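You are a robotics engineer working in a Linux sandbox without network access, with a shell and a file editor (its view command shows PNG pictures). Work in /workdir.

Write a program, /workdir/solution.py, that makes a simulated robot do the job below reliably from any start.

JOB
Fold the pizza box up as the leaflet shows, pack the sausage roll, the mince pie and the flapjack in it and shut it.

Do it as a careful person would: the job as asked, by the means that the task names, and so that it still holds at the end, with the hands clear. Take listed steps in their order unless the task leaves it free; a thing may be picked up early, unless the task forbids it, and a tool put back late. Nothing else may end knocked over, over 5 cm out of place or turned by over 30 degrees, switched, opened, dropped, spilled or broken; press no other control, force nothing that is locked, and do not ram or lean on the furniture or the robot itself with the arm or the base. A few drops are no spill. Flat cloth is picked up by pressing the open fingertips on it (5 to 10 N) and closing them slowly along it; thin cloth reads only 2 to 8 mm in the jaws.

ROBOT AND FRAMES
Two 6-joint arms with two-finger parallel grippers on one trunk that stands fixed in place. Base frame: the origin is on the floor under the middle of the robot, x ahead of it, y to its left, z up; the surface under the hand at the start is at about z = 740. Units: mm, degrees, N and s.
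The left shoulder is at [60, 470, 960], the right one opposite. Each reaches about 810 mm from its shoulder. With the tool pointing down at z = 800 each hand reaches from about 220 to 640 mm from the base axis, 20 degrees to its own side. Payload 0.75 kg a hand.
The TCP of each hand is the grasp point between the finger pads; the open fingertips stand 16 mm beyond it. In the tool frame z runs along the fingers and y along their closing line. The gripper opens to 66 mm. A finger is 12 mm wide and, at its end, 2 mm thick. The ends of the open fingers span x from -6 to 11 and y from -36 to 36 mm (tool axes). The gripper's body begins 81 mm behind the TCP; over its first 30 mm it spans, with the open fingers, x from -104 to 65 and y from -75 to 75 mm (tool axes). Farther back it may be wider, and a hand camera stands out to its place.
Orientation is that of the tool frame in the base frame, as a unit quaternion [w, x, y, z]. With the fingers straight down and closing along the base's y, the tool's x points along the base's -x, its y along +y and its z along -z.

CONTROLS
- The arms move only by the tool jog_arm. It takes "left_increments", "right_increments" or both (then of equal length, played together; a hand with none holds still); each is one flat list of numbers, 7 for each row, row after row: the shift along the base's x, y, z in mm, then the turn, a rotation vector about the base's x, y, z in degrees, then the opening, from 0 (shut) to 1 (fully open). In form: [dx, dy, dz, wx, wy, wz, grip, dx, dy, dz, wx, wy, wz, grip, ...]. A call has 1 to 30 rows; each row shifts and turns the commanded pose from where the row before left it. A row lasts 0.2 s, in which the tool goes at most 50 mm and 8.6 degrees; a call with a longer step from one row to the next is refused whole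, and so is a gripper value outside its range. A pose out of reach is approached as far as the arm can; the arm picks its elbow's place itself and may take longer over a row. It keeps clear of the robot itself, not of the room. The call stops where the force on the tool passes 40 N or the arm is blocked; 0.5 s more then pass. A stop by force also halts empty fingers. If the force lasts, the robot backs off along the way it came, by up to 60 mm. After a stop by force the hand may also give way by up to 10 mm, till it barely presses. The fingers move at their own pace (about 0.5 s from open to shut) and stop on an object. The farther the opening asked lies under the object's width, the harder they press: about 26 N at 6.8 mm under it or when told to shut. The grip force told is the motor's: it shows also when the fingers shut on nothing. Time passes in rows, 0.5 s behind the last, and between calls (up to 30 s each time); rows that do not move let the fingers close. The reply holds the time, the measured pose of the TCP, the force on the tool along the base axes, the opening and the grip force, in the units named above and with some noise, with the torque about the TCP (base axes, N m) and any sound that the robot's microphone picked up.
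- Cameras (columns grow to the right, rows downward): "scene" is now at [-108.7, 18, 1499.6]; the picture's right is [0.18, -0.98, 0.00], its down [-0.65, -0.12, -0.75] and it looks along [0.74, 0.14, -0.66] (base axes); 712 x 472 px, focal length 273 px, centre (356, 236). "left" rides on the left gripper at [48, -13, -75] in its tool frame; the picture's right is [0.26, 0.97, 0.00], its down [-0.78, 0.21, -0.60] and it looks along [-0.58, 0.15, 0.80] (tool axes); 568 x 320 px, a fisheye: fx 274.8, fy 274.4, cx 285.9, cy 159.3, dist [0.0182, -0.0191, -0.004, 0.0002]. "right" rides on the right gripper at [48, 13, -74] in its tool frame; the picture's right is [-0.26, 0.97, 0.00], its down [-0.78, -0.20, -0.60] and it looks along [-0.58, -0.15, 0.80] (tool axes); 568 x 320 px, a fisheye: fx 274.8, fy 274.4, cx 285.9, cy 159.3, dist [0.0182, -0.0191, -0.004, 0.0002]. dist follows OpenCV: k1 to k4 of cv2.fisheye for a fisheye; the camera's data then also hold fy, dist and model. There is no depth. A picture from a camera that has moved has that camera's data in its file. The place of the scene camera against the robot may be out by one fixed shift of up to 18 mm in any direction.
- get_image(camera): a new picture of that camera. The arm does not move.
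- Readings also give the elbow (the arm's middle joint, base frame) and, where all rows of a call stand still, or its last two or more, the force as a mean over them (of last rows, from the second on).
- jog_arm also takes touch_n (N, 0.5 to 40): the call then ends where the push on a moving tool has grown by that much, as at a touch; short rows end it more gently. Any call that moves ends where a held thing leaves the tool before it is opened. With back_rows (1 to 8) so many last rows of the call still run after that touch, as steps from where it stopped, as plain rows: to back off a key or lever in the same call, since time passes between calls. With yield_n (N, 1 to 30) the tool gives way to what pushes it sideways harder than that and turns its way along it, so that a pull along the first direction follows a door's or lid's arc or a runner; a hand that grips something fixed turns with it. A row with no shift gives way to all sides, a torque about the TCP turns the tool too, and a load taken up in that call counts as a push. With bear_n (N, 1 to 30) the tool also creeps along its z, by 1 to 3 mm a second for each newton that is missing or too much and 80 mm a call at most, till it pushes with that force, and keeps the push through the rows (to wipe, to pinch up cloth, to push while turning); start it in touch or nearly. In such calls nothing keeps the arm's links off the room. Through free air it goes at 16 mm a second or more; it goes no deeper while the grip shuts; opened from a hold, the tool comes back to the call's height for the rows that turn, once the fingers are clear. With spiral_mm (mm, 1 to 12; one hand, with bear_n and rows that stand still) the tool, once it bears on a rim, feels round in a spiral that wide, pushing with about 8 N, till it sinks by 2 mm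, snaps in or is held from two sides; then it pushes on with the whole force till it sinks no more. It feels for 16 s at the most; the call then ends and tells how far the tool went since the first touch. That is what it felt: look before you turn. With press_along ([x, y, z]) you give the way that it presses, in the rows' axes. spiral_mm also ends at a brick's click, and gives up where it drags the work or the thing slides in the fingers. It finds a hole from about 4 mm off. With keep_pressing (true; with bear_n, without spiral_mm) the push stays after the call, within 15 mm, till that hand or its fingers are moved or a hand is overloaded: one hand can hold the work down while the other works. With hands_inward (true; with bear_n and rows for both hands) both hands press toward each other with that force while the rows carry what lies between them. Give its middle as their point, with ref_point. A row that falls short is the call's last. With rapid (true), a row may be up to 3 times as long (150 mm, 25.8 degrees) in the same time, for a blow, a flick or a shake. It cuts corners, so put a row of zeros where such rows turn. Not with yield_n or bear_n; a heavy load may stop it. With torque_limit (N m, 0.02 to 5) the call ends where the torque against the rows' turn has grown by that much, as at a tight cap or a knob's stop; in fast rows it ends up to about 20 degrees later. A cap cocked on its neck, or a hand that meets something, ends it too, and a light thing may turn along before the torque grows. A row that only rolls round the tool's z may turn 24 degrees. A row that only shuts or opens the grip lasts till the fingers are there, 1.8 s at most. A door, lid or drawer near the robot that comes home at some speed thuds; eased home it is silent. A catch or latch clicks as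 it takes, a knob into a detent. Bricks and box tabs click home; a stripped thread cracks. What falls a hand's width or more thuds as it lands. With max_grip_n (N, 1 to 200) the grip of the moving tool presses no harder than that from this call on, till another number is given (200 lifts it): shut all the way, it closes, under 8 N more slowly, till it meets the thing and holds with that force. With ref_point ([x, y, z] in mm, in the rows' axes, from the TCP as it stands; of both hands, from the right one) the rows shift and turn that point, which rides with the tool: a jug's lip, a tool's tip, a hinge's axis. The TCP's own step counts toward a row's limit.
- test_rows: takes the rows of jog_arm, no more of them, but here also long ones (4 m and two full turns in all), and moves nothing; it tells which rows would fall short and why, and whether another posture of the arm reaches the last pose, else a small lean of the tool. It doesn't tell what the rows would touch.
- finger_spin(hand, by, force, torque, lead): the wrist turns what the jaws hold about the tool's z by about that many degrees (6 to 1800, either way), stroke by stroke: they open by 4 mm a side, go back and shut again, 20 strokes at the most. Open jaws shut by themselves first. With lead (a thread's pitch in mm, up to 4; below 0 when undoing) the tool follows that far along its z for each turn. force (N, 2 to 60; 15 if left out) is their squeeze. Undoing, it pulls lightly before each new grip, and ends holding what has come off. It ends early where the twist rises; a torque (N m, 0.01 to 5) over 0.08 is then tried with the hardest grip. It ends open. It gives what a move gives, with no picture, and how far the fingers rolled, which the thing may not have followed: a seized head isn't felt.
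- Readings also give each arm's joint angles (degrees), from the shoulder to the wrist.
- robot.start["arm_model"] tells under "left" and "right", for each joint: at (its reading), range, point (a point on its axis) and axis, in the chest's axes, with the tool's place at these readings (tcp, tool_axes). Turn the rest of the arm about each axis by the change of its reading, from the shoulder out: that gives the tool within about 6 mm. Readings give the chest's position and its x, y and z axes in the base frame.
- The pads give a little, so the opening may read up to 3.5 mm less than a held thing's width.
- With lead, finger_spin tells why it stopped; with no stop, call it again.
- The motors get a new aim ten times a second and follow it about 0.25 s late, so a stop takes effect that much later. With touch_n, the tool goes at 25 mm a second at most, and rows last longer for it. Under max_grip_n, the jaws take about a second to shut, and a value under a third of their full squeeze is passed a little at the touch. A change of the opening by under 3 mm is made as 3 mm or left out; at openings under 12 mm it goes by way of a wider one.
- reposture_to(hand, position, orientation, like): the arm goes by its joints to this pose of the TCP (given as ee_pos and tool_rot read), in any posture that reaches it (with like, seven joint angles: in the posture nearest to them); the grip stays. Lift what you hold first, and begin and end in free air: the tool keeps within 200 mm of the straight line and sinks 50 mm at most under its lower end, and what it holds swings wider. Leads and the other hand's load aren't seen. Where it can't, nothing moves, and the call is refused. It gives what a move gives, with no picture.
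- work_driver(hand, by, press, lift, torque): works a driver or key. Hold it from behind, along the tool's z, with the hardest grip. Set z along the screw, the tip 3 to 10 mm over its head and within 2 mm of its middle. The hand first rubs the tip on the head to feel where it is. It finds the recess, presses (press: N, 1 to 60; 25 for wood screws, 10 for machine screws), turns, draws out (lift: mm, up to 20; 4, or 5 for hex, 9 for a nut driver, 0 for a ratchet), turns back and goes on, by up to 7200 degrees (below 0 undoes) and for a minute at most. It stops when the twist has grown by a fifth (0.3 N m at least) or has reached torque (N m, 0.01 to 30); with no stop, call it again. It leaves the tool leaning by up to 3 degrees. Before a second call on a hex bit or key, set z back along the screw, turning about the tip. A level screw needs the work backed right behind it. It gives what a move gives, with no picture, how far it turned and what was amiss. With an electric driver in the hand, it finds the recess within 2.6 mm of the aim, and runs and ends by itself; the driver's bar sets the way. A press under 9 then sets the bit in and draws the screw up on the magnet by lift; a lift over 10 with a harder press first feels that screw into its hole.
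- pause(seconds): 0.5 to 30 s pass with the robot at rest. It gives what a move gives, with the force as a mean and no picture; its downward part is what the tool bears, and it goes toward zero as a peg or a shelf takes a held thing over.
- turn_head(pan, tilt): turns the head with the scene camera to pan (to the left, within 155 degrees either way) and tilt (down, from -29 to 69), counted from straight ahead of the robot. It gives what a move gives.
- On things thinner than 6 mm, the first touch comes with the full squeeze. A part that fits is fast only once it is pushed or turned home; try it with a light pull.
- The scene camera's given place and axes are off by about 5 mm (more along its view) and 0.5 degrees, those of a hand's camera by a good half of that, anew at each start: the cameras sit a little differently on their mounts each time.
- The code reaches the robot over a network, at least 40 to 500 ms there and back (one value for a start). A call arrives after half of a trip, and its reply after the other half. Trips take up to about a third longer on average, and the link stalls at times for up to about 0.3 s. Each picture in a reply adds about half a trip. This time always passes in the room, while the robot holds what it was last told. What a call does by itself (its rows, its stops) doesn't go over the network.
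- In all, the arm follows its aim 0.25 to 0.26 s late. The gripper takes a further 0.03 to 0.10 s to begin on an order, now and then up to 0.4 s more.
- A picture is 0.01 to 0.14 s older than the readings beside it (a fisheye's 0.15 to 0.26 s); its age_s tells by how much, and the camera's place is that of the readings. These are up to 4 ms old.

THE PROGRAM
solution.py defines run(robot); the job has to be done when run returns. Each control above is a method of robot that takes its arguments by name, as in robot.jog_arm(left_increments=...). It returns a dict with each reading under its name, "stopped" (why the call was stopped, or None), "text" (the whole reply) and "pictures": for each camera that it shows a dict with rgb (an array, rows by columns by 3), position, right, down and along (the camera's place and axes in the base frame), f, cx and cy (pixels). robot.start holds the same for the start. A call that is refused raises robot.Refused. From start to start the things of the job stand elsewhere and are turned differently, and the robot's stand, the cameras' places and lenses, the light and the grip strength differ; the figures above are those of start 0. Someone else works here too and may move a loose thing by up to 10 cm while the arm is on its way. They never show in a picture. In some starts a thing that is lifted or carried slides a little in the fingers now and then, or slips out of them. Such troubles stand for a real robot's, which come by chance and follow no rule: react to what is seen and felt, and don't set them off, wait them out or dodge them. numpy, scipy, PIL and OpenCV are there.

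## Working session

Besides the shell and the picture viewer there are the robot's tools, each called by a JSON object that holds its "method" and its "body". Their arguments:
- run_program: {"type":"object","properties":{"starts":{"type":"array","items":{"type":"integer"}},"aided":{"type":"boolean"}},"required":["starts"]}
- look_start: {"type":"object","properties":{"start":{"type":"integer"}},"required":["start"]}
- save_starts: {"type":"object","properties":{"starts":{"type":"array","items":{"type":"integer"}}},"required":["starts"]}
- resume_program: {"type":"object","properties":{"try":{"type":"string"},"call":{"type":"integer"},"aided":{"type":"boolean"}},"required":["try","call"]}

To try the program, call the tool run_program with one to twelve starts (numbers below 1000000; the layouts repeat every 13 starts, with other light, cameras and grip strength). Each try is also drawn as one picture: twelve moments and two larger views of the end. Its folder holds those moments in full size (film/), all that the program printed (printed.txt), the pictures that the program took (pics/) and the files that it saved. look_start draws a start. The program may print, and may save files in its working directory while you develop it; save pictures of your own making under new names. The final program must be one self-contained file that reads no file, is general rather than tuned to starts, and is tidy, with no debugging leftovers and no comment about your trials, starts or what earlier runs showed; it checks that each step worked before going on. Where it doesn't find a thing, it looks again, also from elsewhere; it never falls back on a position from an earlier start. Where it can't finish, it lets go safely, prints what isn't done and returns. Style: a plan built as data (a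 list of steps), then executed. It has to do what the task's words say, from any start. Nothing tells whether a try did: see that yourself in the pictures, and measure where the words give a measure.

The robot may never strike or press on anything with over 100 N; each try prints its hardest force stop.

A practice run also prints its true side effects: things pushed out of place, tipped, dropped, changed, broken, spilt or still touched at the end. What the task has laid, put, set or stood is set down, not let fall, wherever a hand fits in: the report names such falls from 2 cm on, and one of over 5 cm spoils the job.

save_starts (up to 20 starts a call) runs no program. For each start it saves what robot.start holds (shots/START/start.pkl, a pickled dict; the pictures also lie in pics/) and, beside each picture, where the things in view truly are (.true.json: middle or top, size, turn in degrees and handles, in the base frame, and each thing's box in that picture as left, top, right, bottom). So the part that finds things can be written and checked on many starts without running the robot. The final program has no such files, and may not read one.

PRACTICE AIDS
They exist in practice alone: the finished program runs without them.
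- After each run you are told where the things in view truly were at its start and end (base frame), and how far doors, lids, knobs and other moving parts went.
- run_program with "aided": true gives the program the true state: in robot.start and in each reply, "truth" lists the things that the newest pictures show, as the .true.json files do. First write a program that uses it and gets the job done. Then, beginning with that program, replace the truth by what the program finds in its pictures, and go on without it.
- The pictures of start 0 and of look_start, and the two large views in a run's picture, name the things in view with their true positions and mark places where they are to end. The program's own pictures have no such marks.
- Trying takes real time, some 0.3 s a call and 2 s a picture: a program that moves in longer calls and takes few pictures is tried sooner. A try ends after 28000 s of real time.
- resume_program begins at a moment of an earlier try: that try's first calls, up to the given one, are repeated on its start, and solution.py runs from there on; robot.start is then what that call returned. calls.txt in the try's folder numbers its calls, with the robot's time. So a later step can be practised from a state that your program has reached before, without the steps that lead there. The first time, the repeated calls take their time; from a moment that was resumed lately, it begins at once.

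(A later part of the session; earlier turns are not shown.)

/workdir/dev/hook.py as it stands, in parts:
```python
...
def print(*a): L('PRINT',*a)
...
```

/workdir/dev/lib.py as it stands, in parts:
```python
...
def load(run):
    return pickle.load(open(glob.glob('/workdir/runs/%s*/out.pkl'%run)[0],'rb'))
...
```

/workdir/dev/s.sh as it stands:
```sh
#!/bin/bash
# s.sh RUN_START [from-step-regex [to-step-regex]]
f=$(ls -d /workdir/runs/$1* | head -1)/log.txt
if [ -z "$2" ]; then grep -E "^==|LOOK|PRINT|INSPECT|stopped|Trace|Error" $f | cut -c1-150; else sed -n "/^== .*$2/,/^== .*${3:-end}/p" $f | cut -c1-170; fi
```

{"method": "run_program", "body": {"starts": [12,5,9,2,4,6,25,14], "aided": true}}

```text
start 12: the program ran to its end; ended at 1700 s after 732 calls; force stops 0; side effects: none; picture: runs/067_start12/film.png
truly, at the start (base frame, mm): pizza box middle [407.0, -197.0, 742.0], turned 128.0 degrees; sausage roll middle [546.0, 7.0, 759.0], turned -20.0 degrees; pizza box inside top [405.0, -198.0, 743.0], turned 128.0 degrees; mince pie middle [581.0, 84.0, 759.0], turned -24.0 degrees; flapjack middle [616.0, 162.0, 757.0], turned -29.0 degrees; pizza box right side middle [343.0, -114.0, 742.0], turned to -0.0 degrees (shut 90.0, open 0.0); slate board middle [581.0, 84.0, 744.0], turned -24.0 degrees; pizza box right back ear middle [257.0, -181.0, 742.0], turned to -0.0 degrees (shut 90.0, open 0.0); pizza box right front ear middle [431.0, -46.0, 742.0], turned to -0.0 degrees (shut 90.0, open 0.0); pizza box back wall middle [320.0, -263.0, 742.0], turned to -0.0 degrees (shut 90.0, open 0.0); pizza box front wall middle [493.0, -130.0, 742.0], turned to -0.0 degrees (shut 90.0, open 0.0); pizza box wall top middle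 [514.0, -114.0, 742.0], turned to 0.0 degrees (shut 90.0, open 0.0); pizza box right lid wing middle [178.0, -254.0, 741.0], turned to 0.0 degrees (shut 90.0, open 0.0); pizza box left side middle [470.0, -279.0, 742.0], turned to -0.0 degrees (shut 90.0, open 0.0); pizza box lid middle [238.0, -327.0, 741.0], turned to 0.0 degrees (shut 90.0, open 0.0); pizza box inner wall middle [534.0, -99.0, 742.0], turned to 0.0 degrees (shut 90.0, open 0.0)
truly, at the end (base frame, mm): pizza box inside top [366.0, -15.0, 743.0], turned 167.0 degrees; pizza box wall top middle [385.0, 68.0, 787.0], turned to 82.3 degrees (shut 90.0, open 0.0); pizza box front wall middle [386.0, 71.0, 764.0], turned to 89.4 degrees (shut 90.0, open 0.0); pizza box inner wall middle [384.0, 64.0, 765.0], turned to 96.7 degrees (shut 90.0, open 0.0); pizza box back wall middle [347.0, -98.0, 764.0], turned to 90.6 degrees (shut 90.0, open 0.0); pizza box lid middle [365.0, -18.0, 783.0], turned to 91.9 degrees (shut 90.0, open 0.0); pizza box right lid wing middle [290.0, 2.0, 766.0], turned to 87.6 degrees (shut 90.0, open 0.0); pizza box right side middle [287.0, 5.0, 764.0], turned to 89.6 degrees (shut 90.0, open 0.0); pizza box left side middle [446.0, -32.0, 764.0], turned to 89.5 degrees (shut 90.0, open 0.0); slate board middle [595.0, 94.0, 744.0], turned -24.0 degrees
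truly, parts that move: pizza box right side turns from 90 (shut) to 0 (open) degrees: -0 at the start, -0 to 145.6 on the way, 89.6 at the end; pizza box right back ear turns from 90 (shut) to 0 (open) degrees: -0 at the start, -26.7 to 159.9 on the way, 95.1 at the end; pizza box right front ear turns from 90 (shut) to 0 (open) degrees: -0 at the start, -26.7 to 147.6 on the way, 89.6 at the end; pizza box back wall turns from 90 (shut) to 0 (open) degrees: -0 at the start, -1.7 to 90.7 on the way, 90.6 at the end; pizza box front wall turns from 90 (shut) to 0 (open) degrees: -0 at the start, -0 to 90.4 on the way, 89.4 at the end; pizza box wall top turns from 90 (shut) to 0 (open) degrees: 0 at the start, 0 to 97.4 on the way, 82.3 at the end; pizza box right lid wing turns from 90 (shut) to 0 (open) degrees: 0 at the start, 0 to 89 on the way, 87.6 at the end; pizza box left side turns from 90 (shut) to 0 (open) degrees: -0 at the start, -0 to 147.7 on the way, 89.5 at the end
1 1 1 1 2 1 2 1 1 1 1 1 1 0 1 1 1 1 1 1 1 1 1 1 1 1

start 5: the program ran to its end; ended at 1193 s after 572 calls; force stops 0; side effects: none; picture: runs/067_start5/film.png
truly, at the start (base frame, mm): pizza box middle [440.0, 51.0, 742.0], turned -172.0 degrees; sausage roll middle [279.0, 337.0, 759.0], turned -79.0 degrees; pizza box inside top [441.0, 49.0, 743.0], turned -172.0 degrees; mince pie middle [364.0, 348.0, 759.0], turned -83.0 degrees; flapjack middle [448.0, 358.0, 757.0], turned -88.0 degrees; slate board middle [364.0, 348.0, 744.0], turned -83.0 degrees; pizza box right side middle [337.0, 35.0, 742.0], turned to -0.0 degrees (shut 90.0, open 0.0); pizza box right back ear middle [353.0, -72.0, 742.0], turned to -0.0 degrees (shut 90.0, open 0.0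); pizza box inner wall middle [417.0, 210.0, 742.0], turned to 0.0 degrees (shut 90.0, open 0.0); pizza box right front ear middle [321.0, 146.0, 742.0], turned to -0.0 degrees (shut 90.0, open 0.0); pizza box wall top middle [421.0, 184.0, 742.0], turned to 0.0 degrees (shut 90.0, open 0.0); pizza box front wall middle [424.0, 159.0, 742.0], turned to -0.0 degrees (shut 90.0, open 0.0); pizza box back wall middle [456.0, -57.0, 742.0], turned to -0.0 degrees (shut 90.0, open 0.0); pizza box right lid wing middle [379.0, -177.0, 741.0], turned to 0.0 degrees (shut 90.0, open 0.0); pizza box left front ear middle [527.0, 176.0, 742.0], turned to -0.0 degrees (shut 90.0, open 0.0); pizza box lid middle [472.0, -160.0, 741.0], turned to 0.0 degrees (shut 90.0, open 0.0)
truly, at the end (base frame, mm): pizza box wall top middle [380.0, 70.0, 787.0], turned to 80.7 degrees (shut 90.0, open 0.0); pizza box front wall middle [381.0, 73.0, 764.0], turned to 89.4 degrees (shut 90.0, open 0.0); pizza box inner wall middle [379.0, 66.0, 765.0], turned to 98.3 degrees (shut 90.0, open 0.0); pizza box back wall middle [338.0, -95.0, 764.0], turned to 90.5 degrees (shut 90.0, open 0.0); slate board middle [363.0, 348.0, 744.0], turned -83.0 degrees; pizza box lid middle [358.0, -16.0, 783.0], turned to 92.0 degrees (shut 90.0, open 0.0); pizza box right side middle [280.0, 9.0, 764.0], turned to 89.4 degrees (shut 90.0, open 0.0); pizza box right lid wing middle [283.0, 6.0, 766.0], turned to 87.6 degrees (shut 90.0, open 0.0); pizza box left side middle [438.0, -32.0, 764.0], turned to 89.6 degrees (shut 90.0, open 0.0)
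truly, parts that move: pizza box right side turns from 90 (shut) to 0 (open) degrees: -0 at the start, -0 to 143.3 on the way, 89.4 at the end; pizza box right back ear turns from 90 (shut) to 0 (open) degrees: -0 at the start, -20.7 to 151 on the way, 90.1 at the end; pizza box inner wall turns from 90 (shut) to 0 (open) degrees: 0 at the start, 0 to 107.3 on the way, 98.3 at the end; pizza box right front ear turns from 90 (shut) to 0 (open) degrees: -0 at the start, -20.7 to 151.5 on the way, 89.6 at the end; pizza box wall top turns from 90 (shut) to 0 (open) degrees: 0 at the start, 0 to 97.4 on the way, 80.7 at the end; pizza box front wall turns from 90 (shut) to 0 (open) degrees: -0 at the start, -0 to 90.5 on the way, 89.4 at the end; pizza box back wall turns from 90 (shut) to 0 (open) degrees: -0 at the start, -1.8 to 90.6 on the way, 90.5 at the end; pizza box right lid wing turns from 90 (shut) to 0 (open) degrees: 0 at the start, 0 to 87.6 on the way, 87.6 at the end
1 1 1 1 1 1 2 1 1 1 1 1 1 0 1 1 1 1 1 1 1 1 1 1 1 1

start 9: the program ran to its end; ended at 1231 s after 599 calls; force stops 0; side effects: none; picture: runs/067_start9/film.png
truly, at the start (base frame, mm): pizza box middle [412.0, -22.0, 742.0], turned 172.0 degrees; sausage roll middle [339.0, 256.0, 759.0], turned -85.0 degrees; pizza box inside top [412.0, -24.0, 743.0], turned 172.0 degrees; mince pie middle [424.0, 258.0, 759.0], turned -89.0 degrees; flapjack middle [509.0, 260.0, 757.0], turned -94.0 degrees; pizza box right side middle [309.0, -8.0, 742.0], turned to -0.0 degrees (shut 90.0, open 0.0); pizza box right back ear middle [295.0, -115.0, 742.0], turned to -0.0 degrees (shut 90.0, open 0.0); pizza box back wall middle [397.0, -130.0, 742.0], turned to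 -0.0 degrees (shut 90.0, open 0.0); pizza box right front ear middle [325.0, 103.0, 742.0], turned to -0.0 degrees (shut 90.0, open 0.0); pizza box right lid wing middle [289.0, -223.0, 741.0], turned to 0.0 degrees (shut 90.0, open 0.0); pizza box front wall middle [427.0, 86.0, 742.0], turned to -0.0 degrees (shut 90.0, open 0.0); pizza box lid middle [383.0, -233.0, 741.0], turned to 0.0 degrees (shut 90.0, open 0.0); pizza box wall top middle [431.0, 112.0, 742.0], turned to 0.0 degrees (shut 90.0, open 0.0); pizza box left side middle [516.0, -36.0, 742.0], turned to -0.0 degrees (shut 90.0, open 0.0); pizza box inner wall middle [435.0, 137.0, 742.0], turned to 0.0 degrees (shut 90.0, open 0.0); pizza box left back ear middle [500.0, -144.0, 742.0], turned to -0.0 degrees (shut 90.0, open 0.0)
truly, at the end (base frame, mm): pizza box inside top [355.0, -18.0, 743.0], turned 166.0 degrees; pizza box wall top middle [376.0, 64.0, 787.0], turned to 80.4 degrees (shut 90.0, open 0.0); pizza box front wall middle [377.0, 67.0, 764.0], turned to 89.4 degrees (shut 90.0, open 0.0); pizza box inner wall middle [375.0, 61.0, 765.0], turned to 98.6 degrees (shut 90.0, open 0.0); slate board middle [424.0, 258.0, 744.0], turned -89.0 degrees; pizza box back wall middle [335.0, -101.0, 764.0], turned to 90.5 degrees (shut 90.0, open 0.0); pizza box lid middle [354.0, -21.0, 783.0], turned to 92.2 degrees (shut 90.0, open 0.0); pizza box right side middle [276.0, 3.0, 764.0], turned to 89.5 degrees (shut 90.0, open 0.0); pizza box right lid wing middle [280.0, 0.0, 765.0], turned to 87.6 degrees (shut 90.0, open 0.0); pizza box left side middle [435.0, -37.0, 764.0], turned to 89.7 degrees (shut 90.0, open 0.0)
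truly, parts that move: pizza box right side turns from 90 (shut) to 0 (open) degrees: -0 at the start, -0 to 145.4 on the way, 89.5 at the end; pizza box right back ear turns from 90 (shut) to 0 (open) degrees: -0 at the start, -26.2 to 156.1 on the way, 93.4 at the end; pizza box back wall turns from 90 (shut) to 0 (open) degrees: -0 at the start, -1.7 to 90.7 on the way, 90.5 at the end; pizza box right front ear turns from 90 (shut) to 0 (open) degrees: -0 at the start, -26.2 to 155.3 on the way, 89.6 at the end; pizza box right lid wing turns from 90 (shut) to 0 (open) degrees: 0 at the start, 0 to 87.6 on the way, 87.6 at the end; pizza box front wall turns from 90 (shut) to 0 (open) degrees: -0 at the start, -0 to 90.7 on the way, 89.4 at the end; pizza box lid turns from 90 (shut) to 0 (open) degrees: 0 at the start, -2.7 to 92.2 on the way, 92.2 at the end; pizza box wall top turns from 90 (shut) to 0 (open) degrees: 0 at the start, 0 to 97.4 on the way, 80.4 at the end
1 1 1 1 1 1 2 1 1 1 1 1 1 0 1 1 1 1 1 1 1 1 1 1 1 1

start 2: the program ran to its end; ended at 1551 s after 776 calls; force stops 0; side effects: none; picture: runs/067_start2/film.png
truly, at the start (base frame, mm): pizza box middle [429.0, -110.0, 742.0], turned -159.0 degrees; sausage roll middle [474.0, 226.0, 759.0], turned -10.0 degrees; pizza box inside top [430.0, -112.0, 743.0], turned -159.0 degrees; mince pie middle [495.0, 308.0, 759.0], turned -14.0 degrees; flapjack middle [516.0, 391.0, 757.0], turned -19.0 degrees; slate board middle [495.0, 308.0, 744.0], turned -14.0 degrees; pizza box right front ear middle [292.0, -42.0, 742.0], turned to 0.0 degrees (shut 90.0, open 0.0); pizza box front wall middle [391.0, -8.0, 742.0], turned to -0.0 degrees (shut 90.0, open 0.0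); pizza box wall top middle [381.0, 16.0, 742.0], turned to 0.0 degrees (shut 90.0, open 0.0); pizza box right side middle [331.0, -147.0, 742.0], turned to -0.0 degrees (shut 90.0, open 0.0); pizza box inner wall middle [373.0, 40.0, 742.0], turned to 0.0 degrees (shut 90.0, open 0.0); pizza box left front ear middle [487.0, 31.0, 742.0], turned to 0.0 degrees (shut 90.0, open 0.0); pizza box left side middle [526.0, -74.0, 742.0], turned to -0.0 degrees (shut 90.0, open 0.0); pizza box right back ear middle [370.0, -248.0, 742.0], turned to -0.0 degrees (shut 90.0, open 0.0); pizza box back wall middle [467.0, -212.0, 742.0], turned to -0.0 degrees (shut 90.0, open 0.0); pizza box left back ear middle [564.0, -175.0, 742.0], turned to -0.0 degrees (shut 90.0, open 0.0)
truly, at the end (base frame, mm): pizza box inside top [366.0, -16.0, 743.0], turned 164.0 degrees; pizza box wall top middle [390.0, 65.0, 787.0], turned to 82.9 degrees (shut 90.0, open 0.0); pizza box front wall middle [391.0, 69.0, 764.0], turned to 89.4 degrees (shut 90.0, open 0.0); pizza box inner wall middle [389.0, 62.0, 765.0], turned to 96.2 degrees (shut 90.0, open 0.0); pizza box back wall middle [342.0, -98.0, 764.0], turned to 90.4 degrees (shut 90.0, open 0.0); slate board middle [495.0, 308.0, 744.0], turned -14.0 degrees; pizza box lid middle [365.0, -19.0, 783.0], turned to 92.3 degrees (shut 90.0, open 0.0); pizza box right side middle [288.0, 8.0, 764.0], turned to 89.5 degrees (shut 90.0, open 0.0); pizza box right lid wing middle [291.0, 4.0, 765.0], turned to 87.6 degrees (shut 90.0, open 0.0); pizza box left side middle [445.0, -38.0, 764.0], turned to 89.4 degrees (shut 90.0, open 0.0)
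truly, parts that move: pizza box right front ear turns from 90 (shut) to 0 (open) degrees: 0 at the start, -28.8 to 151 on the way, 89.6 at the end; pizza box front wall turns from 90 (shut) to 0 (open) degrees: -0 at the start, -0 to 90.5 on the way, 89.4 at the end; pizza box wall top turns from 90 (shut) to 0 (open) degrees: 0 at the start, 0 to 97.3 on the way, 82.9 at the end; pizza box right side turns from 90 (shut) to 0 (open) degrees: -0 at the start, -0 to 146.8 on the way, 89.5 at the end; pizza box inner wall turns from 90 (shut) to 0 (open) degrees: 0 at the start, 0 to 105 on the way, 96.2 at the end; pizza box left front ear turns from 90 (shut) to 0 (open) degrees: 0 at the start, -25.5 to 146 on the way, 89.6 at the end; pizza box left side turns from 90 (shut) to 0 (open) degrees: -0 at the start, -0 to 145.2 on the way, 89.4 at the end; pizza box right back ear turns from 90 (shut) to 0 (open) degrees: -0 at the start, -28.7 to 154.9 on the way, 91.9 at the end
1 1 1 1 2 1 2 1 1 1 1 1 1 0 1 1 1 1 1 1 2 1 1 1 1 1

start 4: the program ran to its end; ended at 1196 s after 599 calls; force stops 0; side effects: none; picture: runs/067_start4/film.png
truly, at the start (base frame, mm): pizza box middle [397.0, -62.0, 742.0], turned 180.0 degrees; sausage roll middle [317.0, 378.0, 759.0], turned -167.0 degrees; pizza box inside top [397.0, -63.0, 743.0], turned 180.0 degrees; mince pie middle [330.0, 294.0, 759.0], turned -171.0 degrees; flapjack middle [343.0, 210.0, 757.0], turned -176.0 degrees; pizza box right front ear middle [294.0, 51.0, 742.0], turned to 0.0 degrees (shut 90.0, open 0.0); pizza box right side middle [293.0, -61.0, 742.0], turned to -0.0 degrees (shut 90.0, open 0.0); pizza box front wall middle [398.0, 48.0, 742.0], turned to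 -0.0 degrees (shut 90.0, open 0.0); pizza box wall top middle [398.0, 74.0, 742.0], turned to 0.0 degrees (shut 90.0, open 0.0); pizza box inner wall middle [398.0, 99.0, 742.0], turned to 0.0 degrees (shut 90.0, open 0.0); slate board middle [330.0, 294.0, 744.0], turned -171.0 degrees; pizza box right back ear middle [293.0, -170.0, 742.0], turned to -0.0 degrees (shut 90.0, open 0.0); pizza box back wall middle [397.0, -171.0, 742.0], turned to -0.0 degrees (shut 90.0, open 0.0); pizza box left front ear middle [502.0, 49.0, 742.0], turned to 0.0 degrees (shut 90.0, open 0.0); pizza box left side middle [501.0, -62.0, 742.0], turned to -0.0 degrees (shut 90.0, open 0.0); pizza box left back ear middle [501.0, -171.0, 742.0], turned to -0.0 degrees (shut 90.0, open 0.0)
truly, at the end (base frame, mm): pizza box wall top middle [395.0, 61.0, 787.0], turned to 80.0 degrees (shut 90.0, open 0.0); pizza box front wall middle [396.0, 65.0, 764.0], turned to 89.5 degrees (shut 90.0, open 0.0); pizza box inner wall middle [394.0, 58.0, 765.0], turned to 99.0 degrees (shut 90.0, open 0.0); slate board middle [330.0, 294.0, 744.0], turned -171.0 degrees; pizza box back wall middle [353.0, -103.0, 764.0], turned to 90.5 degrees (shut 90.0, open 0.0); pizza box lid middle [373.0, -24.0, 783.0], turned to 92.2 degrees (shut 90.0, open 0.0); pizza box right side middle [295.0, 0.0, 764.0], turned to 89.7 degrees (shut 90.0, open 0.0); pizza box right lid wing middle [299.0, -3.0, 765.0], turned to 87.6 degrees (shut 90.0, open 0.0); pizza box left side middle [454.0, -40.0, 764.0], turned to 89.4 degrees (shut 90.0, open 0.0)
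truly, parts that move: pizza box right front ear turns from 90 (shut) to 0 (open) degrees: 0 at the start, -39.4 to 154.7 on the way, 89.6 at the end; pizza box right side turns from 90 (shut) to 0 (open) degrees: -0 at the start, -0 to 149.1 on the way, 89.7 at the end; pizza box front wall turns from 90 (shut) to 0 (open) degrees: -0 at the start, -0 to 90.6 on the way, 89.5 at the end; pizza box wall top turns from 90 (shut) to 0 (open) degrees: 0 at the start, 0 to 97.6 on the way, 80 at the end; pizza box inner wall turns from 90 (shut) to 0 (open) degrees: 0 at the start, 0 to 108.6 on the way, 99 at the end; pizza box right back ear turns from 90 (shut) to 0 (open) degrees: -0 at the start, -39.4 to 162.9 on the way, 97.1 at the end; pizza box back wall turns from 90 (shut) to 0 (open) degrees: -0 at the start, -1.7 to 90.6 on the way, 90.5 at the end; pizza box left front ear turns from 90 (shut) to 0 (open) degrees: 0 at the start, -20.4 to 144.7 on the way, 89.6 at the end
1 1 1 1 2 1 1 1 1 1 1 1 1 0 1 1 1 1 1 1 1 1 1 1 1 1

start 6: the program ran to its end; ended at 1452 s after 723 calls; force stops 0; side effects: none; picture: runs/067_start6/film.png
truly, at the start (base frame, mm): pizza box middle [453.0, -45.0, 742.0], turned -166.0 degrees; sausage roll middle [341.0, 336.0, 759.0], turned -112.0 degrees; pizza box inside top [453.0, -47.0, 743.0], turned -166.0 degrees; mince pie middle [417.0, 298.0, 759.0], turned -116.0 degrees; flapjack middle [493.0, 260.0, 757.0], turned -121.0 degrees; slate board middle [417.0, 298.0, 744.0], turned -116.0 degrees; pizza box right side middle [352.0, -70.0, 742.0], turned to -0.0 degrees (shut 90.0, open 0.0); pizza box right front ear middle [326.0, 39.0, 742.0], turned to 0.0 degrees (shut 90.0,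 open 0.0); pizza box inner wall middle [415.0, 111.0, 742.0], turned to 0.0 degrees (shut 90.0, open 0.0); pizza box right back ear middle [377.0, -175.0, 742.0], turned to -0.0 degrees (shut 90.0, open 0.0); pizza box wall top middle [421.0, 86.0, 742.0], turned to 0.0 degrees (shut 90.0, open 0.0); pizza box front wall middle [427.0, 61.0, 742.0], turned to -0.0 degrees (shut 90.0, open 0.0); pizza box left front ear middle [528.0, 88.0, 742.0], turned to 0.0 degrees (shut 90.0, open 0.0); pizza box back wall middle [479.0, -151.0, 742.0], turned to -0.0 degrees (shut 90.0, open 0.0); pizza box left side middle [554.0, -21.0, 742.0], turned to -0.0 degrees (shut 90.0, open 0.0); pizza box right lid wing middle [412.0, -278.0, 741.0], turned to 0.0 degrees (shut 90.0, open 0.0)
truly, at the end (base frame, mm): pizza box inside top [358.0, -21.0, 743.0], turned 163.0 degrees; pizza box wall top middle [383.0, 60.0, 787.0], turned to 80.9 degrees (shut 90.0, open 0.0); pizza box front wall middle [384.0, 63.0, 764.0], turned to 89.4 degrees (shut 90.0, open 0.0); pizza box inner wall middle [382.0, 57.0, 765.0], turned to 98.1 degrees (shut 90.0, open 0.0); slate board middle [417.0, 298.0, 744.0], turned -116.0 degrees; pizza box back wall middle [334.0, -103.0, 764.0], turned to 90.3 degrees (shut 90.0, open 0.0); pizza box lid middle [357.0, -24.0, 783.0], turned to 92.1 degrees (shut 90.0, open 0.0); pizza box right side middle [281.0, 4.0, 764.0], turned to 89.4 degrees (shut 90.0, open 0.0); pizza box right lid wing middle [284.0, 0.0, 766.0], turned to 87.6 degrees (shut 90.0, open 0.0); pizza box left side middle [437.0, -44.0, 764.0], turned to 89.4 degrees (shut 90.0, open 0.0)
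truly, parts that move: pizza box right side turns from 90 (shut) to 0 (open) degrees: -0 at the start, -0 to 146.9 on the way, 89.4 at the end; pizza box right front ear turns from 90 (shut) to 0 (open) degrees: 0 at the start, -29.6 to 153.6 on the way, 89.6 at the end; pizza box inner wall turns from 90 (shut) to 0 (open) degrees: 0 at the start, 0 to 106.6 on the way, 98.1 at the end; pizza box right back ear turns from 90 (shut) to 0 (open) degrees: -0 at the start, -29.6 to 145.5 on the way, 90 at the end; pizza box wall top turns from 90 (shut) to 0 (open) degrees: 0 at the start, 0 to 96.1 on the way, 80.9 at the end; pizza box front wall turns from 90 (shut) to 0 (open) degrees: -0 at the start, -0 to 90.6 on the way, 89.4 at the end; pizza box left front ear turns from 90 (shut) to 0 (open) degrees: 0 at the start, -21.2 to 147.9 on the way, 89.6 at the end; pizza box back wall turns from 90 (shut) to 0 (open) degrees: -0 at the start, -1.7 to 90.6 on the way, 90.3 at the end
1 1 1 1 2 1 4 1 1 1 1 1 1 0 1 1 1 1 1 1 1 1 1 1 1 1

start 25: the program ran to its end; ended at 889 s after 454 calls; force stops 0; side effects: none; picture: runs/067_start25/film.png
truly, at the start (base frame, mm): pizza box middle [407.0, -197.0, 742.0], turned 128.0 degrees; sausage roll middle [546.0, 7.0, 759.0], turned -20.0 degrees; pizza box inside top [405.0, -198.0, 743.0], turned 128.0 degrees; mince pie middle [581.0, 84.0, 759.0], turned -24.0 degrees; flapjack middle [616.0, 162.0, 757.0], turned -29.0 degrees; pizza box right side middle [343.0, -114.0, 742.0], turned to -0.0 degrees (shut 90.0, open 0.0); pizza box right back ear middle [257.0, -181.0, 742.0], turned to -0.0 degrees (shut 90.0, open 0.0); pizza box back wall middle [320.0, -263.0, 742.0], turned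 to -0.0 degrees (shut 90.0, open 0.0); pizza box right front ear middle [431.0, -46.0, 742.0], turned to -0.0 degrees (shut 90.0, open 0.0); pizza box right lid wing middle [178.0, -254.0, 741.0], turned to 0.0 degrees (shut 90.0, open 0.0); pizza box front wall middle [493.0, -130.0, 742.0], turned to -0.0 degrees (shut 90.0, open 0.0); pizza box lid middle [238.0, -327.0, 741.0], turned to 0.0 degrees (shut 90.0, open 0.0); pizza box left side middle [470.0, -279.0, 742.0], turned to -0.0 degrees (shut 90.0, open 0.0); pizza box left back ear middle [384.0, -345.0, 742.0], turned to -0.0 degrees (shut 90.0, open 0.0); pizza box wall top middle [514.0, -114.0, 742.0], turned to 0.0 degrees (shut 90.0, open 0.0); pizza box inner wall middle [534.0, -99.0, 742.0], turned to 0.0 degrees (shut 90.0, open 0.0)
truly, at the end (base frame, mm): pizza box middle [370.0, -50.0, 742.0], turned -180.0 degrees; sausage roll middle [545.0, 12.0, 759.0], turned -22.0 degrees; pizza box inside top [370.0, -51.0, 743.0], turned -180.0 degrees; mince pie middle [582.0, 89.0, 759.0], turned -26.0 degrees; flapjack middle [618.0, 166.0, 757.0], turned -31.0 degrees; pizza box left back ear middle [459.0, -157.0, 764.0], turned to -13.1 degrees (shut 90.0, open 0.0); pizza box lid middle [371.0, -263.0, 741.0], turned to 0.0 degrees (shut 90.0, open 0.0); pizza box back wall middle [370.0, -159.0, 741.0], turned to -0.0 degrees (shut 90.0, open 0.0); pizza box inner wall middle [369.0, 111.0, 742.0], turned to 0.1 degrees (shut 90.0, open 0.0); pizza box right back ear middle [280.0, -157.0, 764.0], turned to -19.6 degrees (shut 90.0, open 0.0); pizza box left front ear middle [424.0, 41.0, 765.0], turned to 74.6 degrees (shut 90.0, open 0.0); pizza box wall top middle [369.0, 85.0, 742.0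], turned to 0.1 degrees (shut 90.0, open 0.0); pizza box right front ear middle [316.0, 32.0, 764.0], turned to 91.8 degrees (shut 90.0, open 0.0); pizza box front wall middle [369.0, 60.0, 742.0], turned to 0.0 degrees (shut 90.0, open 0.0); pizza box left lid wing middle [465.0, -265.0, 742.0], turned to 1.3 degrees (shut 90.0, open 0.0); pizza box right lid wing middle [277.0, -266.0, 742.0], turned to 0.1 degrees (shut 90.0, open 0.0)
truly, parts that move: pizza box right side turns from 90 (shut) to 0 (open) degrees: -0 at the start, -0 to 149 on the way, 89.2 at the end; pizza box right back ear turns from 90 (shut) to 0 (open) degrees: -0 at the start, -39 to -0 on the way, -19.6 at the end; pizza box back wall turns from 90 (shut) to 0 (open) degrees: -0 at the start, -0 to 1.1 on the way, -0 at the end; pizza box right front ear turns from 90 (shut) to 0 (open) degrees: -0 at the start, -39.1 to 153.6 on the way, 91.8 at the end; pizza box right lid wing turns from 90 (shut) to 0 (open) degrees: 0 at the start, 0 to 0.1 on the way, 0.1 at the end; pizza box front wall turns from 90 (shut) to 0 (open) degrees: -0 at the start, -0 to 0.9 on the way, 0 at the end; pizza box lid turns from 90 (shut) to 0 (open) degrees: 0 at the start, -0.4 to 0 on the way, 0 at the end; pizza box left side turns from 90 (shut) to 0 (open) degrees: -0 at the start, -0 to 145.9 on the way, 87.2 at the end
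1 1 1 1 2 1 3 1 1 0 4X

start 14: the program ran to its end; ended at 1311 s after 687 calls; force stops 0; side effects: none; picture: runs/067_start14/film.png
truly, at the start (base frame, mm): pizza box middle [425.0, -111.0, 742.0], turned 171.0 degrees; sausage roll middle [477.0, 233.0, 759.0], turned 33.0 degrees; pizza box inside top [425.0, -113.0, 743.0], turned 171.0 degrees; mince pie middle [436.0, 308.0, 759.0], turned 29.0 degrees; flapjack middle [395.0, 382.0, 757.0], turned 24.0 degrees; pizza box right front ear middle [340.0, 16.0, 742.0], turned to 0.0 degrees (shut 90.0, open 0.0); pizza box right side middle [322.0, -95.0, 742.0], turned to -0.0 degrees (shut 90.0, open 0.0); pizza box front wall middle [443.0, -4.0, 742.0], turned to -0.0 degrees (shut 90.0, open 0.0); pizza box wall top middle [447.0, 22.0, 742.0], turned to 0.0 degrees (shut 90.0, open 0.0); slate board middle [436.0, 308.0, 744.0], turned 29.0 degrees; pizza box inner wall middle [451.0, 47.0, 742.0], turned to 0.0 degrees (shut 90.0, open 0.0); pizza box right back ear middle [305.0, -202.0, 742.0], turned to -0.0 degrees (shut 90.0, open 0.0); pizza box left front ear middle [546.0, -18.0, 742.0], turned to 0.0 degrees (shut 90.0, open 0.0); pizza box back wall middle [408.0, -219.0, 742.0], turned to -0.0 degrees (shut 90.0, open 0.0); pizza box left side middle [528.0, -128.0, 742.0], turned to -0.0 degrees (shut 90.0, open 0.0); pizza box left back ear middle [510.0, -235.0, 742.0], turned to -0.0 degrees (shut 90.0, open 0.0)
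truly, at the end (base frame, mm): pizza box inside top [370.0, -15.0, 743.0], turned 166.0 degrees; pizza box wall top middle [390.0, 68.0, 787.0], turned to 81.6 degrees (shut 90.0, open 0.0); pizza box front wall middle [391.0, 71.0, 764.0], turned to 89.4 degrees (shut 90.0, open 0.0); pizza box inner wall middle [389.0, 64.0, 765.0], turned to 97.4 degrees (shut 90.0, open 0.0); slate board middle [436.0, 308.0, 744.0], turned 29.0 degrees; pizza box back wall middle [350.0, -97.0, 764.0], turned to 90.7 degrees (shut 90.0, open 0.0); pizza box lid middle [369.0, -17.0, 783.0], turned to 92.0 degrees (shut 90.0, open 0.0); pizza box right side middle [291.0, 6.0, 764.0], turned to 89.7 degrees (shut 90.0, open 0.0); pizza box right lid wing middle [294.0, 3.0, 765.0], turned to 87.6 degrees (shut 90.0, open 0.0); pizza box left side middle [450.0, -32.0, 764.0], turned to 89.6 degrees (shut 90.0, open 0.0)
truly, parts that move: pizza box right front ear turns from 90 (shut) to 0 (open) degrees: 0 at the start, -41.7 to 153.5 on the way, 89.6 at the end; pizza box right side turns from 90 (shut) to 0 (open) degrees: -0 at the start, -0 to 149.7 on the way, 89.7 at the end; pizza box front wall turns from 90 (shut) to 0 (open) degrees: -0 at the start, -0 to 90.6 on the way, 89.4 at the end; pizza box wall top turns from 90 (shut) to 0 (open) degrees: 0 at the start, 0 to 97.3 on the way, 81.6 at the end; pizza box inner wall turns from 90 (shut) to 0 (open) degrees: 0 at the start, 0 to 107.9 on the way, 97.4 at the end; pizza box right back ear turns from 90 (shut) to 0 (open) degrees: -0 at the start, -41.7 to 161 on the way, 95.7 at the end; pizza box left front ear turns from 90 (shut) to 0 (open) degrees: 0 at the start, -20.1 to 143.4 on the way, 89.6 at the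 end; pizza box back wall turns from 90 (shut) to 0 (open) degrees: -0 at the start, -1.8 to 90.8 on the way, 90.7 at the end
1 1 1 1 2 1 2 1 1 1 1 1 1 0 1 1 1 1 1 1 1 1 1 1 1 1
```

```bash
cd /workdir; dev/s.sh 067_start25 | sed -n '/fold the near side/,$p' | cut -c1-140 | head -40; for s in 12 5 9 2 4 6 14; do echo "-- $s"; grep -E "PRINT|BAD|stopped|Error|REFUSED|heard" runs/067_start$s/log.txt | cut -c1-150; grep -E "LOOK look<look.* [nf]s=" runs/067_start$s/log.txt | sed 's/.*\] //' | grep -E "^(ns=[0-9]{2}/~?[0-9]{2} nfe=-|fs=[0-9]{2}/~?[0-9]{2} ffe=-|.*fs=[0-9]{2}/~?[0-9]{2} ffe=-)" | tr '\n' ';'; echo; done
```

```text
== #129 fold the near side t=183.0
#162 LOOK look<look ok 81%/80%/1030 [ 391. -176.   12.] d [-9.2 -2.3 -0.2] ns=81/~84 nfe=0/-0 nbe=2/-0
#195 LOOK look<look ok 83%/83%/952 [ 392. -177.   12.] d [-8.8 -2.7 -0.4] ns=86/~89 nfe=-19/-20 nbe=-19/-20
== #195 start the far side's crease t=330.9
#212 LOOK look<look ok 83%/82%/957 [ 392. -176.   13.] d [-8.6 -2.5 -0.4] fs=10/~11
== #212 fold the far side t=359.4
#245 LOOK look<look ok 82%/81%/1113 [ 390. -177.   11.] d [-8.3 -2.1 -0.4] fs=84/~83 ffe=-2/-1 fbe=-1/-1
#278 LOOK look<look ok 82%/80%/1107 [ 388. -179.    9.] d [-8.1 -2.4 -0.5] fs=85/~85 ffe=-8/-8 fbe=-7/-8
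#311 LOOK look<look ok 82%/80%/1083 [ 386. -182.    7.] d [-8.7 -2.6 -0.3] fs=87/~87 ffe=-14/-13 fbe=-12/-13
== #311 fold the near front ear in t=582.6
#328 LOOK look<bring ok 81%/80%/1088 [362. -73.   2.] d [-8.4 -0.9 -0.2] fr=5/0 to=-5/0 in=-5/0
#345 LOOK look<bring ok 81%/80%/1061 [357. -52.  -0.] d [-7.8 -1.3 -0.1] fr=7/0 to=-7/0 in=-7/0
#362 LOOK look<look ok 81%/80%/1111 [359. -50.   0.] d [-7.7 -1.4 -0.6] fr=7/0 to=-6/0 in=-7/0 ns=87/~89 nfe=94/92
== #362 fold the far front ear in t=695.1
#379 LOOK look<look ok 81%/78%/1108 [360. -49.   1.] d [-8.6 -1.5 -0.6] fr=7/0 to=-6/0 in=-7/0 fs=87/~87 ffe=76/75
== #379 start the front wall's crease t=756.4
== #379 fold the front wall up t=756.4
#393 LOOK look<look ok 81%/78%/1114 [362. -47.   1.] d [-8.2 -1.4 -0.5] fr=6/0 to=-6/0 in=-6/0
#407 LOOK look<look ok 80%/78%/1114 [362. -46.   1.] d [-8.6 -1.9 -0.4] fr=7/0 to=-6/0 in=-6/0
#424 LOOK look<bring ok 81%/78%/1132 [359. -55.  -0.] d [-8.3 -2.  -0.2] fr=7/0 to=-6/0 in=-6/0
#438 LOOK look<look ok 80%/77%/1108 [361. -53.  -0.] d [-8.3 -2.3 -0.3] fr=7/0 to=-7/0 in=-7/0
#452 LOOK look<look ok 80%/77%/1111 [362. -52.  -0.] d [-8.3 -1.6 -0.3] fr=7/0 to=-6/0 in=-6/0
PRINT Not done: fold the front wall up; crease the wall top; roll the inner wall over the ears; click its tabs home; fold the near back ear 
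== #454 end t=888.8 nfe=92 ffe=75 nbe=-20 fbe=-13
-- 12
#327 LOOK look<bring BAD 59%/53%/1083 [361. -65.   2.] d [-11.1  27.4  -0.6] nbe=-3/-12 ffe=-15/-3 fbe=-6/-16
  #441 heard: click, click
PRINT The box is folded, packed and shut.
ns=83/~87 nfe=-12/-12 nbe=-11/-12;fs=84/~83 ffe=-2/-1 fbe=-1/-1;fs=89/~88 ffe=-16/-16 fbe=-16/-16;
-- 5
  #320 heard: click, click
PRINT The box is folded, packed and shut.
ns=81/~86 nfe=-8/-8 nbe=-8/-8;fs=83/~82 ffe=-2/-1 fbe=-2/-1;fs=88/~86 ffe=-11/-10 fbe=-11/-10;
-- 9
  #334 heard: click, click
PRINT The box is folded, packed and shut.
ns=82/~87 nfe=-12/-12 nbe=-12/-12;fs=86/~85 ffe=-9/-8 fbe=-9/-8;fs=88/~87 ffe=-13/-13 fbe=-13/-13;
-- 2
  #454 heard: click, click
PRINT The box is folded, packed and shut.
ns=72/~77 nfe=-0/0 nbe=2/0;ns=83/~88 nfe=-13/-14 nbe=-13/-14;fs=82/~80 ffe=-3/-1 fbe=-2/-1;fs=88/~87 ffe=-12/-12 fbe=-13/-12;
-- 4
  #334 heard: click, click
PRINT The box is folded, packed and shut.
ns=78/~81 nfe=-0/-1 nbe=-1/-1;ns=86/~89 nfe=-19/-20 nbe=-18/-20;fs=87/~85 ffe=-9/-8 fbe=-9/-8;
-- 6
  #464 stopped in row 9 (left hand): the held thing left the tool; the commanded pose is now the measured one
  #470 heard: click, click
PRINT The box is folded, packed and shut.
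ns=79/~82 nfe=-0/-1 nbe=1/-1;ns=84/~88 nfe=-14/-14 nbe=-14/-14;fs=17/~18 ffe=-1/1 fbe=2/0;fs=83/~82 ffe=-3/-1 fbe=-2/-1;fs=86/~84 ffe=-2/-1 fbe=-2/-1;fs=87/~86 ffe=-10/-9 fbe=-10/-9;
-- 14
  #369 heard: click, click
PRINT The box is folded, packed and shut.
ns=78/~82 nfe=-0/-1 nbe=-0/-1;ns=87/~89 nfe=-22/-21 nbe=-20/-21;fs=84/~83 ffe=-2/-1 fbe=-2/-1;fs=87/~85 ffe=-9/-8 fbe=-9/-8;
```

```bash
cd /workdir && python - <<'E'
import pickle
for s in (12,25):
    o=pickle.load(open(f'/workdir/runs/067_start{s}/out.pkl','rb'));last=None
    for p in o['pics']:
        t=p['truth'].get('slate board')
        if t and (last is None or abs(t['centre'][0]-last[0])+abs(t['centre'][1]-last[1])>1.5): last=t['centre'];print(s,p['n'],last,t['yaw'])
E
grep -E "^==" runs/067_start12/log.txt | cut -c1-60 | tr '\n' ';'; for s in 12 5 9 2 4 6 14; do echo; echo "-- $s"; sed -n '/^== .*start the front/,$p' runs/067_start$s/log.txt | grep -E "LOOK look<look" | sed 's/.*\] //; s/to=[0-9]*\/[78][0-9] //; s/in=[0-9]*\/9[0-9] //; s/[nf]fe=[0-9]*\/90 *//g' | tr '\n' ';'; done
```

```text
12 34 [581.0, 84.0, 744.0] -24.0
12 515 [584.0, 99.0, 744.0] -28.0
12 703 [587.0, 97.0, 744.0] -27.0
12 719 [595.0, 94.0, 744.0] -24.0
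25 36 [581.0, 84.0, 744.0] -24.0
== #0 find the blank t=0.0;== #5 calibrate the arms on it t=7.7;== #41 find the board with the bakes t=60.2;== #45 prise the near side up t=68.6;== #144 fold the near side t=248.4;== #227 start the far side's crease t=443.5;== #244 fold the far side t=477.2;== #310 fold the near front ear in t=643.8;== #367 fold the far front ear in t=780.0;== #384 start the front wall's crease t=845.6;== #401 fold the front wall up t=879.7;== #415 crease the wall top t=908.8;== #432 roll the inner wall over the ears t=942.0;== #451 click its tabs home t=983.4;== #451 fold the near back ear in t=983.4;== #481 fold the far back ear in t=1072.9;== #498 fold the back wall up t=1134.8;== #516 fold the far wing in t=1204.4;== #546 fold the near wing in t=1272.2;== #563 fold the flap in t=1312.0;== #593 crease the flap past square t=1376.3;== #623 pack the sausage roll t=1479.5;== #646 pack the mince pie t=1524.7;== #669 pack the flapjack t=1567.5;== #692 lower the lid with its wings inside t=1612.1;== #721 press the lid shut t=1676.4;== #732 end t=1697.7 fr=89 to=82 in=97 ba=91 li=92 ns=90 fs=;
-- 12
fr=12/8;fr=45/43;fr=50/49 to=33/30 in=-3/2;fr=93/89 ns=84/~89 fs=92/~89 ;nbe=94/96;fbe=90/92;ba=40/~43 li=13/9 ;fw=56/56;nw=54/56;ba=40/~41 fl=51/54;ba=37/~38 fl=97/98;;;;ba=89/91 li=69/68 nw=87/86 fw=95/87;li=94/92;
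-- 5
fr=11/9;fr=45/43;fr=49/48 to=29/30 in=2/2;fr=89/89 ns=86/~89 fs=91/~89 ;nbe=90/90;fbe=96/96;ba=42/~43 li=11/10 ;fw=55/57;nw=52/55;ba=40/~42 fl=55/54;ba=38/~39 fl=98/97;nbe=95/90;nbe=96/90;in=93/98;ba=92/91 li=65/67 nw=89/86 fw=84/87;li=93/92;
-- 9
fr=10/9;fr=45/43;fr=49/48 to=26/33 in=7/2;fr=87/90 in=97/100 ns=85/~89 fs=89/~89 ;nbe=96/93;fbe=99/96;ba=40/~-0 li=14/10 ;fw=56/57;nw=53/56;ba=40/~42 fl=57/54;ba=39/~41 fl=105/104;fbe=101/96;fbe=102/96;fbe=102/96;ba=93/91 li=65/67 nw=85/86 fw=85/87;li=88/92 nw=82/88;
-- 2
fr=11/9;fr=43/43;fr=47/48 to=27/36 in=13/2;fr=87/89 ns=84/~89 fs=91/~89 ;nbe=94/93;fbe=90/89;ba=41/~43 li=11/9 ;fw=52/56;nw=52/56;ba=37/~41 fl=49/54;ba=35/~38 fl=93/96;ba=35/~38 fl=101/103;in=81/96;in=81/96;in=81/96;ba=94/91 li=63/66 nw=88/87 fw=83/87;li=88/92;
-- 4
fr=11/9;fr=45/43;fr=49/48 to=7/32 in=29/2;fr=87/90 in=91/100 ns=86/89 fs=90/~89 ;nbe=98/98;fbe=89/89;ba=40/~44 li=14/10;fw=54/56;nw=53/56;ba=37/~41 fl=50/54;ba=38/~40 fl=104/104;in=91/99;in=90/99;in=90/99;ba=91/91 li=67/67 nw=86/86 fw=84/87;li=90/92;
-- 6
fr=11/9;fr=42/43;fr=47/49 to=32/36 in=8/2;fr=88/89 ns=86/~89 fs=91/~89 ;nbe=88/87;fbe=88/90;ba=44/~43 li=8/8 ;fw=55/56;nw=52/56;ba=39/~43 fl=48/53;ba=37/~38 fl=99/96;in=86/99;in=86/99;in=86/99;ba=91/90 li=65/65 nw=87/86 fw=83/86;fr=83/89 ba=95/90 li=86/92;
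-- 14
fr=11/9;fr=44/42;fr=48/48 to=18/30 in=16/2;fr=87/89 ns=86/90 fs=90/~89 ;nbe=97/96;fbe=92/96;ba=41/~44 li=12/10;fbe=90/96 fw=54/56;nw=53/56 fbe=90/96;ba=38/~41 fl=50/54;ba=38/~39 fl=102/102 fbe=89/95;in=88/97;in=87/97;in=87/97;ba=94/91 li=64/67 nbe=88/96 nw=85/86 fw=83/87;li=94/92 nw=82/88;
```

```bash
cd /workdir && grep -h INSPECT runs/067_start{12,2,6,14}/log.txt | cut -c1-150; dev/s.sh 067_start6 "fold the far side" | head -12;  dev/s.sh 067_start6 "roll the inner" "near back"
```

```text
#629 INSPECT sausage roll ok 85%:25 85%:25 42%:5 76%:20 [534.  20. 749. 155.] from [-5.  1.  3. -1.] err [-0.6 -1.5  0.9 -0.6] tilt 0
#632 INSPECT sausage roll ok 83%:13 [534.  20. 749. 155.] from [-0.  0.  0.  0.] err [-1.  -1.   1.3 -0.6] tilt 0
#640 INSPECT sausage roll ok 86%:13 [389.   3. 743.  89.] from [-1. -1.  0. -1.] err [-0.  -1.6  0.5 -1. ] tilt 0
#652 INSPECT mince pie ok 83%:24 50%:7 83%:24 49%:8 [575.  95. 750.  -1.] from [-4. -0.  4. -1.] err [-0.  -1.7  2.  26.8] tilt 0
#655 INSPECT mince pie ok 86%:13 [574.  95. 750.  -2.] from [-0.  1.  0. -1.] err [-0.5 -1.1  2.1 26.3] tilt 0
#663 INSPECT mince pie ok 70%:9 [357.  71. 745.  90.] from [-1. -1.  2.  0.] err [ 1.3  0.2  1.7 -8.8] tilt 0
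#675 INSPECT flapjack ok 84%:25 71%:18 49%:9 84%:25 [617. 168. 750. 146.] from [-6.  1.  4.  2.] err [ 1.5 -2.7  1.8 -0.7] tilt 0
#678 INSPECT flapjack ok 83%:13 [616. 169. 751. 146.] from [-1.  0.  1.  0.] err [ 0.8 -2.2  2.6 -0.7] tilt 0
#686 INSPECT flapjack ok 82%:12 [324.  -1. 743.  90.] from [-2. -4. -0. -0.] err [ 0.5 -2.7 -0.2 -0.3] tilt 0
#672 INSPECT sausage roll ok 86%:26 86%:26 43%:6 78%:22 [469. 226. 747. 170.] from [-7.  1.  2.  2.] err [ 0.1 -2.6 -0.6 -0.4] tilt 0
#675 INSPECT sausage roll ok 84%:13 [469. 226. 747. 170.] from [-0.  0.  0.  0.] err [-0.1 -2.6 -0.5 -0.3] tilt 0
#683 INSPECT sausage roll ok 86%:13 [418.   4. 742.  90.] from [-3. -3. -1. -0.] err [-0.3 -2.6 -0.5 -0.5] tilt 0
#695 INSPECT mince pie ok 84%:25 54%:8 84%:25 48%:8 [489. 309. 748.   1.] from [-7.  1.  2.  1.] err [-0.4  1.8  0.1 14.7] tilt 0
#698 INSPECT mince pie ok 83%:13 [489. 309. 748.   1.] from [ 0. -0. -0. -0.] err [-0.   1.8 -0.3 14.7] tilt 0
#706 INSPECT mince pie ok 74%:11 [385.  70. 743.  91.] from [-1. -1.  0.  0.] err [ 1.   1.9  0.2 -6.6] tilt 0
#718 INSPECT flapjack ok 85%:26 74%:21 47%:8 85%:26 [512. 391. 747. 161.] from [-3. -2.  2. -1.] err [ 1.5  1.3 -0.6 -0.4] tilt 0
#721 INSPECT flapjack ok 84%:13 [512. 391. 748. 161.] from [-1. -0.  0.  0.] err [ 1.   1.2 -0.1 -0.4] tilt 0
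#730 INSPECT flapjack ok 84%:13 [354.  -1. 742.  91.] from [-2. -2. -1. -0.] err [-0.1 -1.  -1.3  0.8] tilt 0
#619 INSPECT sausage roll ok 86%:27 86%:27 28%:-2 79%:23 [343. 338. 747.  68.] from [-2.  0.  1.  2.] err [-1.5  1.8 -0.9 -0.2] tilt 0
#622 INSPECT sausage roll ok 85%:13 [343. 339. 747.  68.] from [0. 0. 0. 0.] err [-1.4  2.2 -0.7 -0.1] tilt 0
#630 INSPECT sausage roll ok 81%:12 [420.   4. 743.  91.] from [-1.  1. -0.  0.] err [ 0.3  1.4 -0.2  0.1] tilt 0
#642 INSPECT mince pie ok 85%:26 48%:7 85%:26 44%:6 [417. 301. 748.   1.] from [-8. -1.  2.  1.] err [ -3.2   2.7   0.1 -63.4] tilt 0
#645 INSPECT mince pie ok 83%:13 [417. 301. 748.   1.] from [-0.  0.  0.  1.] err [ -3.3   2.8   0.2 -62.7] tilt 0
#653 INSPECT mince pie ok 80%:12 [388.  70. 743.  91.] from [ 1.  0. -0.  0.] err [ -0.1   2.2  -0.3 -88.7] tilt 0
#665 INSPECT flapjack ok 86%:26 67%:16 48%:8 86%:26 [495. 263. 748.  59.] from [-2.  1.  3. -1.] err [-1.3  3.   0.3 -0.3] tilt 0
#668 INSPECT flapjack ok 84%:13 [495. 263. 748.  59.] from [ 0. -1. -0.  0.] err [-1.2  2.4  0.2 -0. ] tilt 0
#677 INSPECT flapjack ok 83%:12 [355.  -1. 741.  91.] from [-2. -2. -2. -0.] err [ 0.  -1.5 -1.9  0.1] tilt 0
#583 INSPECT sausage roll ok 84%:26 84%:26 33%:1 80%:22 [473. 231. 748.  32.] from [-3. -2.  2.  2.] err [ 0.9 -4.  -0.  -0.7] tilt 0
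#586 INSPECT sausage roll ok 84%:13 [473. 231. 748.  32.] from [-0. -0. -0. -0.] err [ 0.6 -4.1 -0.3 -0.7] tilt 0
#595 INSPECT sausage roll ok 85%:13 [417.   4. 743.  91.] from [-2. -0. -0. -0.] err [ 1.4 -3.  -0.1 -0.4] tilt 0
#607 INSPECT mince pie ok 84%:25 52%:9 84%:25 54%:10 [430. 307. 748.  -0.] from [-10.  -3.   3.  -0.] err [ -0.5  -2.5   0.4 -29.4] tilt 0
#610 INSPECT mince pie ok 83%:13 [431. 307. 748.  -0.] from [ 0.  0. -0.  0.] err [ -0.1  -2.5   0.2 -29.4] tilt 0
#618 INSPECT mince pie ok 71%:10 [386.  70. 743.  92.] from [-1. -2. -0.  1.] err [  1.   -2.   -0.1 -51. ] tilt 0
#630 INSPECT flapjack ok 83%:25 74%:20 44%:6 83%:25 [392. 382. 748.  23.] from [-4. -4.  2. -1.] err [ 2.2 -2.4 -0.2 -0.7] tilt 0
#633 INSPECT flapjack ok 83%:13 [392. 381. 748.  23.] from [-0. -1.  0.  0.] err [ 1.8 -3.1  0.2 -0.6] tilt 0
#641 INSPECT flapjack ok 79%:12 [354.   1. 742.  91.] from [-1. -2. -1.  0.] err [ 0.1 -4.5 -1.3  0.2] tilt 0
== #226 fold the far side t=357.1
#229 land<press_bas l (-19,52,9) e(1,-3,3) F(-4,5,26) w20.1  
#231 fold_side<counted r (93,-45,22) e(5,0,4) F(16,10,-5) w66.0  fs=17
#232 play<fold_side r (13,-41,25) e(-15,4,-7) F(10,7,-5) w65.7  
#232 play<fold_side l (-18,52,9) e(2,-3,3) F(-6,5,26) w20.1  
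#233 play<fold_side r (21,-44,30) e(-7,1,-2) F(6,3,-5) w65.7  
#233 play<fold_side l (-18,52,10) e(2,-3,4) F(-3,5,25) w20.1  
#235 play<fold_side r (22,-44,31) e(-6,1,-1) F(5,3,-5) w65.7  
#235 play<fold_side l (-18,52,10) e(2,-3,4) F(-4,4,26) w20.1  
#237 play<fold_side r (22,-44,32) e(-6,1,0) F(5,3,-5) w65.7  
#237 play<fold_side l (-18,52,10) e(2,-3,4) F(-4,4,25) w20.1  
#239 play<fold_side r (23,-44,33) e(-5,1,1) F(4,3,-4) w65.7  
== #457 roll the inner wall over the ears t=862.6
#460 land<press_bas r (-1,-31,3) e(-1,-1,-3) F(-6,-6,21) w20.1  
#463 roll_leve<lock_fron l (-4,80,42) e(-4,-2,-4) F(-4,5,7) w47.1  fr=86 to=82 in=10
  #464 stopped in row 9 (left hand): the held thing left the tool; the commanded pose is now the measured one
#465 lock_fron<counted l (3,74,13) e(3,-3,1) F(-1,3,1) w27.0 b(3,-3,-1,0) fr=88 to=96 in=58 fs=90
#466 stroke_ta<lock_fron l (1,78,18) e(1,-6,7) F(7,-13,-5) w14.4 b(2,-3,-0,1) to=74 in=97
#467 stroke_ta<lock_fron l (1,83,14) e(1,-2,7) F(0,-2,22) w14.1  
#468 stroke_ta<lock_fron l (5,78,19) e(5,-4,8) F(1,-1,-0) w14.7 b(4,-4,-1,0) to=72
#469 stroke_ta<lock_fron l (2,81,19) e(2,-3,8) F(5,-9,-5) w8.4 b(2,-3,-1,0) in=107
  #470 heard: click, click
#470 stroke_ta<lock_fron l (3,82,16) e(3,-3,9) F(2,-2,19) w8.7 b(3,-2,-1,0) to=81 in=100
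#471 stroke_ta<lock_fron l (5,81,123) e(5,-4,13) F(2,-2,-5) w44.4 b(3,-2,-1,0) 
#480 LOOK look<look ok 75%/63%/1302 [390. -54.  -3.] d [3.4 0.6 0.2] fr=88/89 to=103/80 in=84/99 ns=86/~89 nfe=97/90 fs=91/~89 ffe=96/90
== #480 click its tabs home t=906.6
== #480 fold the near back ear in t=906.6
```

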